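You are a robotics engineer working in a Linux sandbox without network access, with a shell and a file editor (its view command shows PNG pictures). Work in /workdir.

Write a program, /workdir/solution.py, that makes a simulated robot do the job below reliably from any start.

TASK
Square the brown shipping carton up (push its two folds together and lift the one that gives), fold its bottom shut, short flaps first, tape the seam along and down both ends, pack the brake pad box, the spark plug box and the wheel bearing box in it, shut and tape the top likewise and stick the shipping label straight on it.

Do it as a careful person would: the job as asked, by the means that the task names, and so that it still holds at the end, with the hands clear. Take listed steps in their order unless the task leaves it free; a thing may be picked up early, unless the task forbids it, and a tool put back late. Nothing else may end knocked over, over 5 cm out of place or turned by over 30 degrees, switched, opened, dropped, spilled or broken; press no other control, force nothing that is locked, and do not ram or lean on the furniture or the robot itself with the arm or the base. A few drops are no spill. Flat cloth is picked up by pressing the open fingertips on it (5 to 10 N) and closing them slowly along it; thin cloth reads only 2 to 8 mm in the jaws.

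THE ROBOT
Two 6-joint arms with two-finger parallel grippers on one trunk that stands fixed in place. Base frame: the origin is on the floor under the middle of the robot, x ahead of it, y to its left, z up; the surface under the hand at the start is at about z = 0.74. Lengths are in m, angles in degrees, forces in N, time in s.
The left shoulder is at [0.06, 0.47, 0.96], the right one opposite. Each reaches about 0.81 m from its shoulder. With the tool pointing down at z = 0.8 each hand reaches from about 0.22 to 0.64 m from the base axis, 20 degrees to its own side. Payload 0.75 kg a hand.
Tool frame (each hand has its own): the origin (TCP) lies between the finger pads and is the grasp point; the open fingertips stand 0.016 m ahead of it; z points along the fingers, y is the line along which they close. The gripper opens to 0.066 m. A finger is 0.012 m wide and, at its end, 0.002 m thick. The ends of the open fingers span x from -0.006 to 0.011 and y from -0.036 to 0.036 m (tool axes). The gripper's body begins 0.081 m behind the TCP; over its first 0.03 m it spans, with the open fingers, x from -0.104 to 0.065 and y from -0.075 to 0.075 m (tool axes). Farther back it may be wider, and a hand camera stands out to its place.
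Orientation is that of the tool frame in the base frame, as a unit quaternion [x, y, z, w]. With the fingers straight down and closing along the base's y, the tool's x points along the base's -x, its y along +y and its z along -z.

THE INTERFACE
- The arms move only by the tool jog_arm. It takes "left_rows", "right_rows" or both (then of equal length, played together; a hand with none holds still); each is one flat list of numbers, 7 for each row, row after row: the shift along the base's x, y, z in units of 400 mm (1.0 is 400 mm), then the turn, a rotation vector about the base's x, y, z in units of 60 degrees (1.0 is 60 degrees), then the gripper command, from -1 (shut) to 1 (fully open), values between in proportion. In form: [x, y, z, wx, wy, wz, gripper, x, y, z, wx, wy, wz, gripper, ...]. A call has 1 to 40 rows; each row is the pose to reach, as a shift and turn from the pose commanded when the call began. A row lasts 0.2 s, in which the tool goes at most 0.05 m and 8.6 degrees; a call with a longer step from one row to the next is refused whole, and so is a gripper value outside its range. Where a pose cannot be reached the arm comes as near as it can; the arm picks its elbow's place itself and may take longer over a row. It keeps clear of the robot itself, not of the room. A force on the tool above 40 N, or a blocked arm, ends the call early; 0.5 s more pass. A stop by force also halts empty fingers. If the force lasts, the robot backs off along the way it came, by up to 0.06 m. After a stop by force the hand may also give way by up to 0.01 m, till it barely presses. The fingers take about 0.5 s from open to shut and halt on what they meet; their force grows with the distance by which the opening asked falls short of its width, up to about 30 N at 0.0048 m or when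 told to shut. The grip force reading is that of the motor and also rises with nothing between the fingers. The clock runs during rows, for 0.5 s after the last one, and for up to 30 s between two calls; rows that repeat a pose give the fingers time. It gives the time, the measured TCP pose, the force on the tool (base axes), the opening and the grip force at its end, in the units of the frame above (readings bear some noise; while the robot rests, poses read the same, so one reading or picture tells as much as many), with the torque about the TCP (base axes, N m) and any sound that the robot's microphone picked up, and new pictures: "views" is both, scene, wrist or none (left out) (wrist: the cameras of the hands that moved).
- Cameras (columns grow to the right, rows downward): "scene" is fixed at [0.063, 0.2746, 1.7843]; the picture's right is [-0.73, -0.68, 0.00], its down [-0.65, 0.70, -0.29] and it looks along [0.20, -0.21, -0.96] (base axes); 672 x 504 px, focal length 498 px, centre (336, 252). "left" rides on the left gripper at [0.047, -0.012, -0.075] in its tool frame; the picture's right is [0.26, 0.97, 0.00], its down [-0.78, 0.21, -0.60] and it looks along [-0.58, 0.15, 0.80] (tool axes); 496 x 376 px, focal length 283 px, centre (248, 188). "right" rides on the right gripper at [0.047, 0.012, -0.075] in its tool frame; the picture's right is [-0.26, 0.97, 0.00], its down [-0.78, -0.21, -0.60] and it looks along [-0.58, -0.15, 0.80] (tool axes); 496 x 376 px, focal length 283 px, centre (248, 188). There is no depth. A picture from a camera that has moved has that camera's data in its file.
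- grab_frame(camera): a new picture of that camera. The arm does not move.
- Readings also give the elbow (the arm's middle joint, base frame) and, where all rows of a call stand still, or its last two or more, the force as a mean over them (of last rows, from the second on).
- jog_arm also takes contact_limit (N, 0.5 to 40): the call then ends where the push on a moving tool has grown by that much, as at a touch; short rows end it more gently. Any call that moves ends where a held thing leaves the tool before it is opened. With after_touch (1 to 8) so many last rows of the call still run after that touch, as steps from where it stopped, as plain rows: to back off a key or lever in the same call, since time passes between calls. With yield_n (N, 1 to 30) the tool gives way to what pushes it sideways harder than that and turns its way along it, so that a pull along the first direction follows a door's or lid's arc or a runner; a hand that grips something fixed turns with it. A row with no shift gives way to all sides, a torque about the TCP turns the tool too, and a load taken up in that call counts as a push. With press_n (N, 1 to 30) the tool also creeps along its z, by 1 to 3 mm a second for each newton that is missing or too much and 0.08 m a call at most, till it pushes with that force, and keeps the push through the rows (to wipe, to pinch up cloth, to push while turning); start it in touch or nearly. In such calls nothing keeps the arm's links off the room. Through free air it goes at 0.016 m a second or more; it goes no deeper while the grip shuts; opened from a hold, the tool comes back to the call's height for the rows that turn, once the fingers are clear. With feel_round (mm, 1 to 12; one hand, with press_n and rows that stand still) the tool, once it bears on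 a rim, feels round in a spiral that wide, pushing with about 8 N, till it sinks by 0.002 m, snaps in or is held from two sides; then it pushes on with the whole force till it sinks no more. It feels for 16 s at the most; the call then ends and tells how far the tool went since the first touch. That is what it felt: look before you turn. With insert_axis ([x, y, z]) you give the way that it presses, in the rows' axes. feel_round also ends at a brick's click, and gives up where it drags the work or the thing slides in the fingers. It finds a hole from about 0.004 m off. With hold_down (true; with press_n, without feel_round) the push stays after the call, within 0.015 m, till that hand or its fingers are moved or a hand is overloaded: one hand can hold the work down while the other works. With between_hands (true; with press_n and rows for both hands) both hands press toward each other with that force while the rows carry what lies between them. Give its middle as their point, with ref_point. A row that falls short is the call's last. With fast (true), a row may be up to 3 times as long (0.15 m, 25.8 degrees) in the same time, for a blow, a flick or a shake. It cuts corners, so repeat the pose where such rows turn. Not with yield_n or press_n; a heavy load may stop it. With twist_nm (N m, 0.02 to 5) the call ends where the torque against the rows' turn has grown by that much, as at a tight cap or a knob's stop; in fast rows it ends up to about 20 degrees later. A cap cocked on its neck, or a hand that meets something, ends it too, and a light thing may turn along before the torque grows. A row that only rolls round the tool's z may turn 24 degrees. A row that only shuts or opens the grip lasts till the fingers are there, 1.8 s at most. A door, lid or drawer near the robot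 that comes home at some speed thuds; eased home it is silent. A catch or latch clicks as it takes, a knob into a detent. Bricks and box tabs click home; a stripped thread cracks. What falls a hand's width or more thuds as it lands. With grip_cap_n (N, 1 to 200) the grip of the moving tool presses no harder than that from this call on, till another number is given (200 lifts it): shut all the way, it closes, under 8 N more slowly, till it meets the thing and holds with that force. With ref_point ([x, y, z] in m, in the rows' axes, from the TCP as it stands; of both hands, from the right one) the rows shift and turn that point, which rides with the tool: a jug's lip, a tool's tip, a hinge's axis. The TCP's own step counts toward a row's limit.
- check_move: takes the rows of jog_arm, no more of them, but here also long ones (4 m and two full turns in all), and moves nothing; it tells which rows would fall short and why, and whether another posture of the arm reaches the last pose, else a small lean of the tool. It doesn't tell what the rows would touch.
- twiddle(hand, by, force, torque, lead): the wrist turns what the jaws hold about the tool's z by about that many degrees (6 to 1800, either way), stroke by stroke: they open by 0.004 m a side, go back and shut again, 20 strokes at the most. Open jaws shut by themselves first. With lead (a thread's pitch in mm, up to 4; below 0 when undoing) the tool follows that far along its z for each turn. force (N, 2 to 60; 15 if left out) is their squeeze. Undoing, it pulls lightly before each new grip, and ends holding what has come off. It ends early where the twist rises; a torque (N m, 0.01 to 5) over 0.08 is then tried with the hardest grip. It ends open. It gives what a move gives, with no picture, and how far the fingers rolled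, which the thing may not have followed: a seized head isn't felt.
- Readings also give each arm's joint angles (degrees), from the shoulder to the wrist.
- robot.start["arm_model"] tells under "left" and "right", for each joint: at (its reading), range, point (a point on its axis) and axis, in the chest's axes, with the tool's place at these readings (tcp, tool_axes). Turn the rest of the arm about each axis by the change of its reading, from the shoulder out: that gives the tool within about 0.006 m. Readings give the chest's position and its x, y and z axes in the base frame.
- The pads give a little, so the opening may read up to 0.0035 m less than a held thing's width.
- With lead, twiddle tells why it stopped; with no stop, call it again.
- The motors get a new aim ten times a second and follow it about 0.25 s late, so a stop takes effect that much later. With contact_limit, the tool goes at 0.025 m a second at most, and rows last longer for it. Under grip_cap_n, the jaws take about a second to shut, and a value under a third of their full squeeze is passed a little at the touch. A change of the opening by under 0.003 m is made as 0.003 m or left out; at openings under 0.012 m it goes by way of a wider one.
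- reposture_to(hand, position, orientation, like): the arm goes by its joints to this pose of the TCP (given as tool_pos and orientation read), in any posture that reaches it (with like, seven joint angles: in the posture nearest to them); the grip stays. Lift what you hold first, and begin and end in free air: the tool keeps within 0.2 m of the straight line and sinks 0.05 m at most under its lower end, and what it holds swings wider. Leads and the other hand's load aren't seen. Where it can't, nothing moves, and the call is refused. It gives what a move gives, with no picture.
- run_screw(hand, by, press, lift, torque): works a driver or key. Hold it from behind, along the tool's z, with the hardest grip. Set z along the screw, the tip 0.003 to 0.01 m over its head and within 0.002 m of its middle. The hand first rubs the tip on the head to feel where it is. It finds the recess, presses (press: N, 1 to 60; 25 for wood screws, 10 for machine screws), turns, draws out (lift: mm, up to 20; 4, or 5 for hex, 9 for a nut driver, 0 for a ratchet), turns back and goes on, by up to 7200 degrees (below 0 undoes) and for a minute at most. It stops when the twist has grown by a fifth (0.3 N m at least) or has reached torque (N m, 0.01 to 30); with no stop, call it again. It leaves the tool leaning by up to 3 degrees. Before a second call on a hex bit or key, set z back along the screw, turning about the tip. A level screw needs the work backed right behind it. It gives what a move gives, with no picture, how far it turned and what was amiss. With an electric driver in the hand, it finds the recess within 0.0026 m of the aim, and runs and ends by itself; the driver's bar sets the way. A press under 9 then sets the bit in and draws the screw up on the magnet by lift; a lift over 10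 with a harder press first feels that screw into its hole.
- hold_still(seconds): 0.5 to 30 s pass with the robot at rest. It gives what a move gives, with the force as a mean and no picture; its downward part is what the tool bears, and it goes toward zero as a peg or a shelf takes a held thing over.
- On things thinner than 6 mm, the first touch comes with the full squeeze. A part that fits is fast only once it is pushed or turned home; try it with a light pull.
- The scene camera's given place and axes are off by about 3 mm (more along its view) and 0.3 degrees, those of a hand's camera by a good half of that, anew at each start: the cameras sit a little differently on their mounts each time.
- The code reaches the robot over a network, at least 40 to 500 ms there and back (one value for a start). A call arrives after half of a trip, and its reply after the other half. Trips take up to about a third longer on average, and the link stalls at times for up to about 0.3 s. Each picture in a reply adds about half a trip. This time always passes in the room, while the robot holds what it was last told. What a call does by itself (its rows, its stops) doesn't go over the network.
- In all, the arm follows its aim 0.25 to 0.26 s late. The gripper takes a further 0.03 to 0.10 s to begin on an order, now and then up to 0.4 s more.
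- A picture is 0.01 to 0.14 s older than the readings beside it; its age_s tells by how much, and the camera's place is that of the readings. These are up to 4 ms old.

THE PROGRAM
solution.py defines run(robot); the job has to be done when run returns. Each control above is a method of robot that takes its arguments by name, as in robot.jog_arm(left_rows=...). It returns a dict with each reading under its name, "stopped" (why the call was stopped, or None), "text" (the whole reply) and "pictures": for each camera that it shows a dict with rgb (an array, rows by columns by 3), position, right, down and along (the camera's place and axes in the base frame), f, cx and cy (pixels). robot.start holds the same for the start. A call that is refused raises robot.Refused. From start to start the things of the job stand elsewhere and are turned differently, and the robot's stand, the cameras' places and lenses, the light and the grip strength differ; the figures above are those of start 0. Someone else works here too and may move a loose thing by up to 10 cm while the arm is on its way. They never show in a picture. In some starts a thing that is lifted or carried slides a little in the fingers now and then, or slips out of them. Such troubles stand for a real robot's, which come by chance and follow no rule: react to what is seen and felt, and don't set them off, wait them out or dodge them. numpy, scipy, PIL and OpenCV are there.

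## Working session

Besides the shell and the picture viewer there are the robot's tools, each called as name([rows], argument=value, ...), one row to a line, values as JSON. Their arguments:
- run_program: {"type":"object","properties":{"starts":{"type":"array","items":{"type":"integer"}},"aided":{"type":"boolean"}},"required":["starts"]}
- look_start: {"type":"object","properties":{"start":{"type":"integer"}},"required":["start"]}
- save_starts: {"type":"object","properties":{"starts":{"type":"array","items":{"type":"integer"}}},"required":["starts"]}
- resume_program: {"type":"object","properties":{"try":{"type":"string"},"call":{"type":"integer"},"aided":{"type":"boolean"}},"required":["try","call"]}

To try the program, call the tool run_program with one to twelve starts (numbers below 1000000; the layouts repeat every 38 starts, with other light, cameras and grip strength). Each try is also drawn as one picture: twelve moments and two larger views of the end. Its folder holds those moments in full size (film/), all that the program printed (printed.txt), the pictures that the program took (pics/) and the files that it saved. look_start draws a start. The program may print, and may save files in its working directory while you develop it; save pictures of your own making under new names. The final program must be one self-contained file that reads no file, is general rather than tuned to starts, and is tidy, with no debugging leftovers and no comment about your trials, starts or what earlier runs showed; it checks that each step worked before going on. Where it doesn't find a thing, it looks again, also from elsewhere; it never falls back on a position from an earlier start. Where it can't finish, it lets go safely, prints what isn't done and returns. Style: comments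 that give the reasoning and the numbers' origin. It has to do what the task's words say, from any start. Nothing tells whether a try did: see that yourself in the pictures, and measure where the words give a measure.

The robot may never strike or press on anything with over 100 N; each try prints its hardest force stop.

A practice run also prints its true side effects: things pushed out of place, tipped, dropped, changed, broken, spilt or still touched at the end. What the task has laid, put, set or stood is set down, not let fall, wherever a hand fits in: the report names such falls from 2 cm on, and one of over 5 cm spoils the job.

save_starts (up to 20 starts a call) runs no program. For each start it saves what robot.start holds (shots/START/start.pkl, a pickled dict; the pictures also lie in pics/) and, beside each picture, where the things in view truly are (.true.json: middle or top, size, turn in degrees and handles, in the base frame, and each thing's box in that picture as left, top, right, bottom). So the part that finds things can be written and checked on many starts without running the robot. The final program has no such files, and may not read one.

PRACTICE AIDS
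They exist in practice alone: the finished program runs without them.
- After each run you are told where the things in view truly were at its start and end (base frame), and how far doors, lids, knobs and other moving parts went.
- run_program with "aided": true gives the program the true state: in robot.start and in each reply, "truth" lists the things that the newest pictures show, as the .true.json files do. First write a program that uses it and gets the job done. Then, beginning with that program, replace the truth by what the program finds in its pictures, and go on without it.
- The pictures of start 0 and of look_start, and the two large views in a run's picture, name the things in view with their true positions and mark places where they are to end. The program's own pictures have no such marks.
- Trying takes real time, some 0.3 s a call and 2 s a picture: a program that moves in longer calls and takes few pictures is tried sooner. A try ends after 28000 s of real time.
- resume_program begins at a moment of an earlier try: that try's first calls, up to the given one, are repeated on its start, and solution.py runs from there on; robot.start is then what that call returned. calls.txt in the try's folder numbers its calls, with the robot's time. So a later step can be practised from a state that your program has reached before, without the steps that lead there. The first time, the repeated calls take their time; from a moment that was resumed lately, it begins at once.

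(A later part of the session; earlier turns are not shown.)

```bash
cd /workdir && cat src/p2_things.py && cat src/dbg.py src/dbg_eyes.py && cat src/mk.sh dev/full.py
```

```text
# ------------------------------------------------------------------ the things

# The carton, measured in pictures: half the distances between its hinges, the height of its
# walls, the depth of its flaps and the thickness of its board.
HALF_LONG, HALF_WIDE, WALL, FLAP, BOARD = 0.120, 0.085, 0.101, 0.086, 0.004
# Heights of the long flaps' hinges while it stands on its open top flaps, and on its shut bottom.
BOTTOM_UP, UPRIGHT = TABLE + FLAP + WALL + 0.0005, TABLE + WALL + 0.002
FLOOR = TABLE + 2 * BOARD
BOXES = {'brake pad box': (0.082, 0.052, 0.030), 'spark plug box': (0.088, 0.044, 0.024),
         'wheel bearing box': (0.054, 0.054, 0.024)}
FLAT_SPAN, FLAT_DEPTH = HALF_LONG + HALF_WIDE, WALL / 2 + FLAP     # half its size while it lies flat
LABEL, FEEDER, FEEDER_BEHIND = (0.114, 0.076), (0.118, 0.120, 0.075), 0.026
# The tape gun lies on its side plate. Its frame: x from the handle to the head, z up.
GUN_MIDDLE = TABLE + 0.029
GUN_GRIP, GUN_ROLLER, GUN_WEIGHT = np.array([-0.042, -0.017, -0.005]), np.array([0.1415, -0.0485, 0]), 3.3
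GUN_HUB, HUB_RADIUS, ROLL_RADIUS, ROLLER_RADIUS, TAPE_WIDTH = np.array([0.037, 0.008]), 0.037, 0.055, 0.012, 0.048


class Spot:
    """Where a thing stands: its middle and the azimuth of its length. Called with distances
    along it and across it and a height, it gives that point."""

    def __init__(self, centre, yaw):
        self.centre, self.yaw = np.array([centre[0], centre[1], 0.0]), yaw
        self.u, self.v, self.axes = heading(yaw), heading(yaw + 90), rot(Z, yaw)

    def __call__(self, along, across, height):
        return self.centre + along * self.u + across * self.v + height * Z

    def __repr__(self):  # DEBUG
        return f'({self.centre[0]:.4f},{self.centre[1]:.4f},{self.yaw:.1f})'  # DEBUG

    def placed(self, points):
        return self.centre + points @ self.axes.T

    def moved(self, along, across=0.0, turn=0.0):
        return Spot(self(along, across, 0), self.yaw + turn)

    def toward(self, other, share):
        return Spot(self.centre + share * (other.centre - self.centre), self.yaw + share * (other.yaw - self.yaw))

    def facing(self, yaw, period=180):
        """The same place, named by that one of its equal turns which is nearest to yaw."""
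        return Spot(self.centre, yaw + wrap(self.yaw - yaw, period))


def on_flap(carton, out, hinge, angle, radius, gap=BOARD):
    """A point just outside the flap on the side toward out, and the flap's normal there.
    The angle counts inward from upright. The short flaps hinge one board lower."""
    short = abs(out @ carton.u) > 0.5
    normal = sin(angle) * Z + cos(angle) * out
    point = carton(0, 0, hinge - BOARD * short) + (HALF_LONG if short else HALF_WIDE) * out
    return point + radius * (cos(angle) * Z - sin(angle) * out) + gap * normal, normal


def corners(x, y, z):
    return np.array(np.meshgrid(x, y, z)).reshape(3, -1).T


# Points round the flat carton, from the middle of the long wall that lies on the table.
FLAT_RIM = np.vstack([corners(np.linspace(-1, 1, 21), [-1, 1], [0]), corners([-1, 1], np.linspace(-1, 1, 15), [0])]
                     ) * [FLAT_SPAN, FLAT_DEPTH, 0] + [HALF_WIDE, 0, TABLE + 0.005]


def hand_shape(opening):
    """Points on the hand, in the tool frame: the tapering fingers, their rail, the motor and
    the two lumps beside it."""
    fingers = [corners([-0.006 - 0.25 * b, 0.002, 0.009 + 0.25 * b], np.outer([-1, 1], [opening / 2, opening / 2 + 0.003 + 0.42 * b]),
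                       [TIP[2] - b]) for b in np.linspace(0, 0.07, 6)]
    return np.vstack(fingers + [corners([-0.025, 0, 0.025], np.linspace(-0.075, 0.075, 7), [-0.081, -0.106]),
                                corners([-0.104, -0.082, -0.06], [-0.021, 0.021], [-0.105, -0.135]),
                                corners([0.037, 0.062], [-0.025, 0, 0.025], [-0.065, -0.088]),
                                corners([-0.032, 0.032], [-0.032, 0.032], [-0.14, -0.18, -0.225])])


class Block:
    """A box-shaped obstacle that reaches down to the floor."""

    def __init__(self, spot, length, width, top):
        self.middle, self.axes, self.half = spot(0, 0, top / 2), spot.axes, np.array([length, width, top]) / 2

    def distance(self, points):
        """From the nearest of these points; below zero inside."""
        beyond = np.abs((points - self.middle) @ self.axes) - self.half
        return (np.linalg.norm(np.maximum(beyond, 0), axis=-1) + np.minimum(beyond.max(axis=-1), 0)).min()


# The robot's own platform ends at x = 0.16 and z = 0.83, and the robot keeps its hands 21 mm off it.
PLATFORM = Block(Spot((-0.119, 0), 0), 0.6, 1.6, 0.845)


def blocks(name, spot):
    """The room that a thing takes up."""
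    if name in BOXES:
        return [Block(spot, *BOXES[name][:2], TABLE + BOXES[name][2])]
    if name == 'label':
        return [Block(spot, *LABEL, TABLE + FEEDER[2]), Block(spot.moved(FEEDER_BEHIND), *FEEDER[:2], TABLE + FEEDER[2])]
    top = 2 * GUN_MIDDLE - TABLE
    return [Block(spot.moved(-0.089, -0.017), 0.128, 0.024, GUN_MIDDLE + 0.013), Block(spot.moved(0.12, -0.03), 0.07, 0.066, top)] + [
        Block(spot.moved(*GUN_HUB, turn), 0.104, 0.058, top) for turn in (0, 60, 120)]


def clearance(points, obstacles):
    return min(block.distance(points) for block in obstacles)


def hand_points(pos, axes, opening=OPEN, *_):
    return pos + hand_shape(opening) @ axes.T

# ---- debug helpers
import pickle, traceback
np.set_printoptions(linewidth=200, suppress=True, precision=4)
CLIPS = []; SHOTS = []; DATA = []
def clips():
    if CLIPS:
        c = max(CLIPS, key=lambda c: np.abs(c[1] - c[2]).max())
        if np.abs(c[1] - c[2]).max() > 12: print('CLIP', len(CLIPS), c[0][0], c[1][3:].astype(int), c[2][3:].astype(int))
        CLIPS.clear()
def remark(r):
    rem = [l for l in r['text'].split('\n') if l and not l.startswith(('left_', 'right_', 'chest', 'time_s', 'left joints', 'right joints', 'stops so far', 'heard: rip', 'heard: snap'))]
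    if rem: print('REMARK', r['time_s'], rem)
def short_names(r):
    return {t['name'].replace('brown shipping carton', 'C').replace(' flap', '').replace('bottom', 'bot').replace('C ', ''): t for t in r.get('truth', [])}
def truth(rig, cam='scene'):
    r = rig.robot.grab_frame(camera=cam); SHOTS.append((cam, np.asarray(r['pictures'][cam]['position']).tolist(), int(np.asarray(r['pictures'][cam]['rgb'], int).sum()), r.get('truth')))
    return short_names(r)
def corner(T):
    for k, f in (('left wall', 0), ('right wall', 0), ('back wall', 1)):
        if k in T: return 180 - T[k]['now'] if f else T[k]['now']
def state(rig, cam='scene', names=(), T=None):
    T = T or truth(rig, cam); c = T.get('C', {})
    print('  t', rig.time, 'ang', corner(T), c.get('centre'), 'yaw', c.get('yaw'), 'tilt', c.get('tilt'), {k: round(v['now']) for k, v in sorted(T.items()) if k.endswith(('top', 'bot')) and abs(v['now']) > 2},
          [(k[:5], v.get('centre'), v.get('yaw'), v.get('tilt')) for k, v in T.items() if any(n in k for n in names)] or '')
    return T
def show(*arms):
    for a in arms: print(' ', a.name[0], 'lag', np.round(a.lag() * 1000).astype(int), 'F', np.round(a.force).astype(int), 'at', np.round(a.point(), 3), 'q', np.round(a.joints).astype(int), end='')
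    print()
def resumed(rig):
    for a in rig.arms:
        if rig.robot.start[a.name + '_grasp_force'] > 8: a.grip = 0
def guarded(f):
    def run(robot):
        try: f(robot)
        except Exception: print(traceback.format_exc()[-900:])
        pickle.dump(SHOTS, open('truths.pkl', 'wb')); pickle.dump(DATA, open('data.pkl', 'wb')); print('\n' * 3 + ' ' * 3000)
    return run
_look = Rig.look
def look(self, camera='scene'):
    real, box = self.robot, []
    self.robot = type('R', (), {'grab_frame': staticmethod(lambda **k: box.append(real.grab_frame(**k)) or box[0])})
    try: p = _look(self, camera)
    finally: self.robot = real
    self.last = {**box[0], 'pictures': {camera: p}}; return p
Rig.look = look
def _check(self, what, cam='scene', *names):
    print('--', what, end=' '); show(*self.arms); state(self.rig, cam, names)
def _check_gun(self, what, top):
    c, R = self.carton, self.right; T = truth(self.rig); g = T.get('red tape gun'); F = np.c_[c.u, c.v, Z]
    G = R.axes @ self.seat.T; I = lambda x: ' '.join('%d' % round(v) for v in x); true = ''
    mid = [np.array(T[k]['centre']) + 0.122 * c.u * np.sign((c.centre - T[k]['centre']) @ c.u) for k in ('left wall', 'right wall') if k in T]
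    if mid: self.mid = mid[0] * [1, 1, 0]
    mid = getattr(self, 'mid', c.centre)
    if g:
        d = unit(np.array(g['centre']) - g['handles'][0]); z = G[:, 2] * [1, 1, 0]; z = unit(z) * sin(g.get('tilt', 90)) + Z * cos(g.get('tilt', 90)); z = unit(z - d * (z @ d)); Gt = np.c_[d, np.cross(z, d), z] @ rot(Z, -10.3)
        place = (g['centre'] + Gt @ GUN_ROLLER - mid - top * Z) @ F
        true = 'TRUE %s psi %.0f hv %.0f t%d' % (I(1000 * (g['centre'] + Gt @ GUN_ROLLER - mid - top * Z) @ F), math.degrees(math.atan2(Gt[:, 0] @ c.u, -Gt[2, 0])), 1000 * (g['handles'][0] - mid) @ c.v, g.get('tilt', 0))
    print('--', what if isinstance(what, str) else I(np.array(what) * [1000, 1000, 1, 1, 1, 1, 1000][:len(what)]), '| rol', I(1000 * (R.point() - c(0, 0, top)) @ F), '| F', I(R.force @ F), '|',
          true, ('box ' + I(1000 * (mid - c.centre) @ F[:, :2])) * isinstance(what, str), 'w%.1f' % (1000 * R.width), ''.join(h[0] for h in self.rig.heard), 'o', I(turn_between(R.aim[1], R.axes) @ F))
    DATA.append(dict(what=what, q=R.joints.copy(), read=(R.pos, R.axes), gun=g, push=R.push.copy(), seat=self.seat, yaw=c.yaw, w=R.width))
    return place if g else None
Job.check, Job.check_gun = _check, _check_gun
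def face(d, o, a, b, w, h, px=0.0005):
    i, j = np.meshgrid(np.arange(w / px), np.arange(h / px)); P = o + i[..., None] * px * a + j[..., None] * px * b - d['position']
    z = P @ d['along']; return cv2.remap(np.ascontiguousarray(d['rgb']), (d['cx'] + d['f'] * (P @ d['right']) / z - 0.5).astype('f4'), (d['cy'] + d['f'] * (P @ d['down']) / z - 0.5).astype('f4'), cv2.INTER_CUBIC)
KEPT = [0]
def keep(view, bodies):
    im = cv2.resize(view.rgb[..., ::-1], None, fx=2, fy=2, interpolation=cv2.INTER_CUBIC); P = np.vstack(bodies); a, b, t, n = view.outline(bodies)
    for p in view.pixels(P[a] + t * (P[b] - P[a])): cv2.circle(im, (int(2 * p[0] + 1), int(2 * p[1] + 1)), 1, (255, 255, 0), -1)
    if im.shape[1] > 1000:
        c = np.clip(np.int32(2 * view.pixels(P.mean(0))), [248, 188], [im.shape[1] - 248, im.shape[0] - 188]); im = im[c[1] - 188:c[1] + 188, c[0] - 248:c[0] + 248]
    else: im = cv2.resize(im, None, fx=0.5, fy=0.5, interpolation=cv2.INTER_AREA)
    KEPT[0] += 1; cv2.imwrite('fit%02d.jpg' % KEPT[0], im)
def _report(self, name, spot, share, corner_=None):
    T = short_names(self.rig.last); t = None; more = ''
    if name == 'carton':
        yaw = next((T[k]['yaw'] for k in ('C', 'inside') if k in T), None)
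        for p, q in (('left wall', 'right wall'), ('C', 'back wall')):
            if p in T and q in T and yaw is not None: t = Spot((np.array(T[p]['centre']) + T[q]['centre']) / 2, yaw); break
        more = 'corner %.1f true %s' % (corner_, corner(T)) + ' ' + str({k: round(v['now']) for k, v in sorted(T.items()) if k.endswith(('top', 'bot')) and abs(v['now']) > 2})
    elif name == 'lying':
        more = 'corner %.1f true %s' % (corner_, corner(T))
        if 'C' in T: t = Spot(T['C']['centre'], T['C']['yaw'])
    else:
        k = {'gun': 'red tape gun', 'label': 'shipping label'}.get(name, name)
        if k in T: t = Spot(T[k]['centre'], T[k]['yaw'] + 90 * (name == 'label'))
    print('SEE', name[:6], spot, '%.2f' % share, '' if t is None else 'err %.0f %.0f %.0f' % (*(1000 * (spot.centre - t.centre)[:2]), wrap(spot.yaw - t.yaw, 90)), more)
def _show_tape(self, view):
    c, top = self.carton, self.hinge + BOARD; KEPT[0] += 1
    cv2.imwrite('fit%02d.jpg' % KEPT[0], face(self.rig.last['pictures']['scene'], c(-0.2, 0.15, top), c.u, -c.v, 0.3968, 0.3008, 0.0008)[..., ::-1])
Job.report, Job.show_tape, Job.keep = _report, _show_tape, staticmethod(keep)
def do(job, first=0, last=99):
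    for what, step in job.steps()[first:last]:
        print('=====', what, job.rig.time); step()
#!/bin/bash
# mk.sh main.py : debug build
cd /workdir/src; cat p1_arms.py dbg.py p2_things.py $(ls p3_*.py 2>/dev/null) p4_job.py dbg_eyes.py "$@" > ../solution.py; python -m py_compile ../solution.py
run = guarded(run)
```

```bash
cd /workdir && cat dev/at.py; ls runs/106_start20/pics | wc -l; grep -E " (9[6-9][0-9]|1[0-2][0-9][0-9])\.[0-9] s grab" runs/106_start20/calls.txt | head -5; sed -n 276,296p runs/106_start20/printed.txt | cut -c1-220
```

```text
#!/usr/bin/env python3
"""at.py RUN START:t[,t..] ... [-z half] : crops of the pictures taken at those times, round the work place -> /tmp/m.png"""
import sys, glob, json, cv2, numpy as np
a = sys.argv[1:]; half, cols, ctr = 110, 4, [0.35, 0, 0.86]
for f in ('-z', '-c', '-p'):
    if f in a:
        i = a.index(f); v = a[i + 1]; del a[i:i + 2]
        if f == '-z': half = int(v)
        elif f == '-c': cols = int(v)
        else: ctr = list(map(float, v.split(',')))
ims = []
for item in a[1:]:
    s, ts = item.split(':'); d = f'/workdir/runs/{a[0]}_start{s}'
    L = [l.split() for l in open(d + '/calls.txt') if 'grab_frame' in l]; P = sorted((p for p in glob.glob(d + '/pics/*.png') if '/000_' not in p), key=lambda p: int(p.split('/')[-1].split('_')[0]))
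    for t in map(float, ts.split(',')):
        p = P[min(range(len(L)), key=lambda i: abs(float(L[i][1]) - t))]; im = cv2.imread(p); c = json.load(open(p[:-4] + '.json')); c = c['camera'] if isinstance(c.get('camera'), dict) else c
        if 'scene' in p:
            q = np.array(ctr) - c['position']; x, y = (int(c['c' + k] + c['f'] * (q @ c[n]) / (q @ c['along'])) for k, n in (('x', 'right'), ('y', 'down')))
            im = cv2.copyMakeBorder(im, 300, 300, 300, 300, 0)[y + 300 - half:y + 300 + half, x + 300 - half:x + 300 + half]
        im = cv2.resize(im, (360, 360), interpolation=cv2.INTER_CUBIC); cv2.putText(im, f'{s}:{t:.0f} ' + p.split('/')[-1][:3], (4, 18), 0, 0.55, (255, 255, 255), 1); ims.append(im)
cols = min(cols, len(ims)); ims += [ims[0] * 0] * (-len(ims) % cols)
cv2.imwrite('/tmp/m.png', np.vstack([np.hstack(ims[i:i + cols]) for i in range(0, len(ims), cols)]))
434
425 983.0 s grab_frame
426 983.6 s grab_frame
427 984.4 s grab_frame
432 1003.1 s grab_frame
437 1010.6 s grab_frame
-- long done   l lag [0 0 0] F [ 0 -1 -4] at [0.376 0.072 0.966] q [-44   7 109 -41  28  56]  r lag [0 0 0] F [ 0  1 -3] at [ 0.328 -0.074  0.969] q [ 49   1 116  39  24 -51]
  t 1399.7 ang 87.8 [0.324, -0.089, 0.792] yaw 160.0 tilt 90 {'back bot': 90, 'back top': 53, 'front bot': 90, 'front top': 52, 'left bot': 90, 'left top': 94, 'right bot': 90, 'right top': 93} 
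===== tape the top 1399.7
SEE carton (0.3529,-0.0018,-20.0) 0.97  corner 91.8 true None {}
SEE gun (0.3979,-0.3752,133.2) 0.00 err -119 133 0 
SEE gun (0.5231,-0.5006,-60.5) 0.00 err 6 7 -13 
SEE gun (0.5265,-0.4985,-65.1) 0.00 err 8 6 -18 
SEE gun (0.5558,-0.4672,-45.4) 0.00  
SEE gun (0.3851,-0.3349,131.3) 0.00 err -133 168 -1 
SEE gun (0.4100,0.5550,12.0) 0.00 err -112 1053 -30 
SEE gun (0.5900,-0.0550,12.0) 0.00 err 66 441 -29 
SEE gun (0.5150,0.6150,-124.0) 0.00 err -8 1110 15 
SEE gun (0.4550,0.5900,-44.0) 0.00 err -71 1082 5 
Trying to tape the top: the gun is not to be seen.
-- trouble   l lag [0 0 0] F [-5  0 -2] at [0.415 0.419 1.034] q [-7  7 84 -1 99 -8]  r lag [0 0 0] F [2 0 3] at [ 0.22  -0.58   1.045] q [-34 -32 119   0  92   1]
  t 1447.4 ang None [0.324, -0.089, 0.792] yaw 160.0 tilt 90 {'back top': 53} [('spark', [0.363, 0.033, 0.759], -21.0, 0), ('wheel', [0.363, 0.03, 0.783], -112.0, 0), ('shipp', [0.525, 0.264, 0.815], -67.0, 0), ('red t',
SEE carton (0.3529,-0.0018,-20.0) 0.99  corner 91.7 true None {}
SEE gun (0.4059,-0.3409,130.8) 0.00 err -121 148 1 
SEE gun (0.5306,-0.4809,-64.0) 0.00 err 5 8 -14 
SEE gun (0.5344,-0.4808,-64.0) 0.00 err 5 5 -14 
SEE gun (0.4225,-0.3411,132.5) 0.00  
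```

View /workdir/runs/106_start20/film.png

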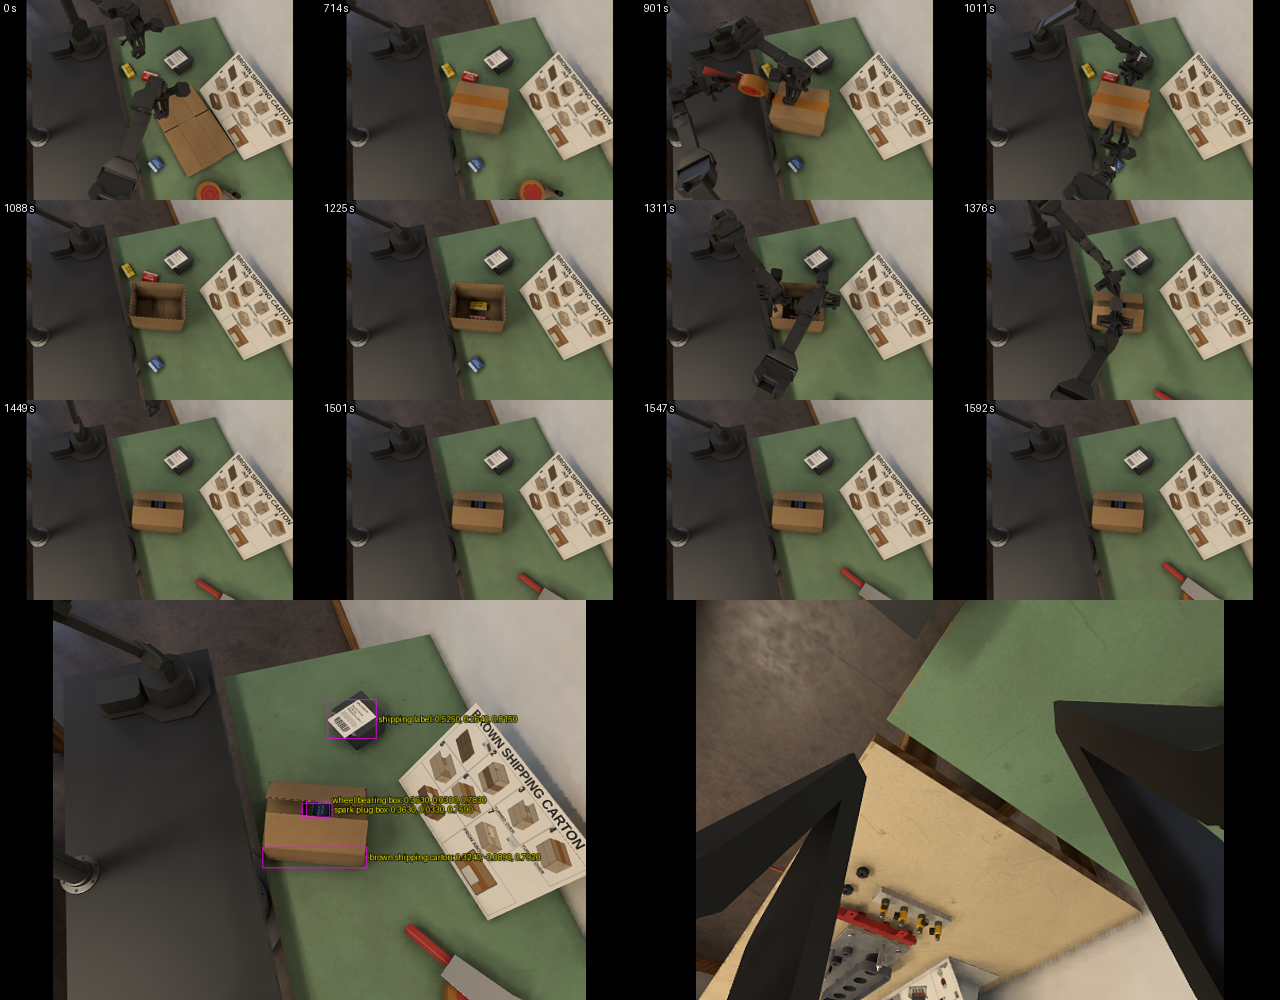

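```bash
cd /workdir && for s in 31 35 37; do echo "#### $s"; grep -n -B5 -A4 "REMARK.*force on the tool" runs/106_start$s/printed.txt | cut -c1-420; done
```

```text
#### 31
124--- -136 -46 38 8 | rol -113 1 -48 | F -11 7 -3 | TRUE -139 3 -54 psi 32 hv -2 t93  w23.0 s o 0 -1 0
125--- -166 -46 35 | rol -155 -2 -49 | F 5 -6 -5 | TRUE -179 2 -53 psi 29 hv -6 t93  w23.0  o 0 0 0
126-laid 0.03979999999999999
127-REMARK 649.9 ["right hand out of reach, approached as far as the arm can: row 24 (row 24: the arm can't take that pose from this posture; short by 0.008 m and 6.0 degrees)"]
128-REMARK 650.7 ["right hand out of reach, approached as far as the arm can: row 1 (row 1: the arm can't take that pose from this posture; short by 0.01 m and 8.0 degrees)"]
129:REMARK 666.7 ['stopped in row 9 (right hand): the force on the tool passed its limit at 42 N (the readings are from after the stop); the commanded pose is now the measured one']
130-Trying to let go: stopped in row 9 (right hand): the force on the tool passed its limit at 42 N (the readings are from after the stop); the commanded pose is now the measured one.
131--- returned   l lag [0 0 0] F [0 0 0] at [0.22  0.582 1.045] q [ 35 -31 119   0  93   0]  r lag [0 0 0] F [-2  1 -3] at [ 0.22  -0.581  1.043] q [-35 -31 119   0  92   0]
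132-  t 683.8 ang None [0.326, -0.091, 0.876] yaw -23.0 tilt 90 {} 
133-SEE carton (0.3615,-0.0159,-22.5) 0.85  corner 87.4 true None {}
#### 35
148-bared 0
149--- clamped   l lag [-4 -3 -2] F [-1 17  3] at [0.411 0.096 0.887] q [ -23   42  103   80  -81 -124]  r lag [-3  3 -1] F [ -6 -17   4] at [ 0.381 -0.087  0.886] q [ 31  35 123 -52 -74 107]
150-  t 813.8 ang 87.8 [0.328, -0.073, 0.864] yaw 72.0 tilt 92 {'back bot': 90, 'front bot': 90, 'right bot': 92} 
151--- turned   l lag [-3 -3 -2] F [-2 14  3] at [0.364 0.1   0.859] q [-25  40 106  90 -77 -33]  r lag [-7  4  2] F [ -1 -11   2] at [ 0.313 -0.077  0.855] q [ 47  30 138 -26 -67   6]
152-  t 820.5 ang 87.8 [0.326, -0.075, 0.801] yaw 161.0 tilt 89 {'back bot': 90, 'front bot': 90, 'left bot': 91, 'right bot': 90} 
153:REMARK 822.9 ['stopped in row 7 (right hand): the force on the tool passed its limit at 40 N (the readings are from after the stop); the commanded pose is now the measured one']
154-Trying to turn the carton over: stopped in row 7 (right hand): the force on the tool passed its limit at 40 N (the readings are from after the stop); the commanded pose is now the measured one.
155--- trouble   l lag [0 0 0] F [ 2  1 -1] at [0.37  0.102 0.846] q [-24  43 105  89 -78 -30]  r lag [0 0 0] F [ 0 -1 -1] at [ 0.316 -0.074  0.846] q [ 47  35 136 -24 -73   3]
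156-  t 822.9 ang 87.8 [0.329, -0.074, 0.792] yaw 160.0 tilt 90 {'back bot': 90, 'front bot': 90, 'left bot': 91, 'right bot': 90} [('brake', [0.404, 0.26, 0.755], -6.0, 0), ('spark', [0.374, 0.333, 0.752], 21.0, 0), ('wheel', [0.301, -0.299, 0.752], -71.0, 0), ('shipp', [0.629, 0.292, 0.815], -60.0, 0)]
157-on end [  0.334   0.025 -15.155   0.038   0.031] 0.6296296296296297
#### 37
18-SEE lying (0.4179,0.0906,-90.3) 1.00  corner 5.7 true None
19-goal (0.3929,0.0906,-90.3)
20-bared 0
21-SEE lying (0.3969,0.0917,-89.9) 1.00  corner 6.0 true None
22-bared 0
23:REMARK 179.7 ['stopped in row 4 (left hand): the force on the tool passed its limit at 44 N (the readings are from after the stop); the commanded pose is now the measured one']
24-Trying to square the carton up: stopped in row 4 (left hand): the force on the tool passed its limit at 44 N (the readings are from after the stop); the commanded pose is now the measured one.
25--- trouble   l lag [0 0 0] F [-1  0  1] at [0.398 0.228 0.746] q [-20  32 118 -64  36  37]  r lag [ 0  1 -5] F [-2 -1  4] at [ 0.397 -0.188  0.75 ] q [ 32  32 108  29  34   9]
26-  t 179.7 ang 2.0 None yaw None tilt None {} [('brake', [0.441, 0.342, 0.755], 59.0, 0), ('spark', [0.397, 0.471, 0.752], -15.0, 0), ('wheel', [0.323, -0.24, 0.752], -84.0, 0), ('shipp', [0.543, 0.405, 0.815], -90.0, 0), ('red t', [0.482, -0.281, 0.769], 10.0, 0)]
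27-SEE gun (0.4842,-0.2851,11.1) 0.99  
```

```bash
cd /workdir && grep -h -E "^(table|errors)" runs/106_start37/printed.txt; for d in runs/10[356]_start*; do echo -n "$(basename $d) "; grep -h -E "^table" $d/printed.txt | head -1; done | awk '{printf "%s %s%s%s%s; ", $1,$3,$4,$5,$6} END {print ""}' | sed 's/_start/:/g' | fold -w 250; grep -E " 17[0-9]\.[0-9] s" runs/106_start37/calls.txt
```

```text
errors [-3.   0.3 -0.6  5.5 -1.2 -1.6  1.   0.5 -0.4 -3.9  0.3  3.2] [ 8. -5.] 0.71
table [ 0.0035 -0.0004]
103:1 [0.00260.0004]; 103:10 [0.0022-0.0002]; 103:11 [0.00210.0001]; 103:15 [0.0020.0008]; 103:19 [0.00350.0008]; 103:2 [0.0036-0.0002]; 103:20 [0.0016-0.0015]; 103:24 [0.0022-0.0016]; 103:3 [0.00340.0011]; 103:5 [0.00080.0009]; 103:8 [0.00180.0014];
 103:9 [0.0024-0.0007]; 105:12 [0.0020.0029]; 105:16 [0.00070.0006]; 105:17 [0.00020.0003]; 105:18 [0.00090.0003]; 105:19 [0.00370.0007]; 105:21 [0.00180.0001]; 105:22 [0.00220.0008]; 105:23 [0.00220.0015]; 105:25 [0.00220.0016]; 105:26 [0.00310.0045
]; 105:27 [0.0040.0008]; 105:28 [0.00110.0014]; 106:1 [0.00260.0002]; 106:10 [0.0023-0.0004]; 106:20 [0.0016-0.0021]; 106:29 [0.00360.0004]; 106:30 [0.0.0006]; 106:31 [0.00310.001]; 106:32 [0.00110.0007]; 106:33 [0.00160.0013]; 106:34 [0.00310.0014];
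 106:35 [0.00530.0022]; 106:36 [0.00260.0009]; 106:37 [0.0035-0.0004]; 
66 170.6 s jog_arm
67 171.6 s jog_arm
68 172.5 s jog_arm
69 173.3 s jog_arm
70 174.2 s jog_arm
71 175.0 s jog_arm
72 175.8 s jog_arm
73 176.6 s jog_arm
74 177.5 s jog_arm
75 178.3 s jog_arm
76 179.7 s jog_arm
77 179.8 s grab_frame
```

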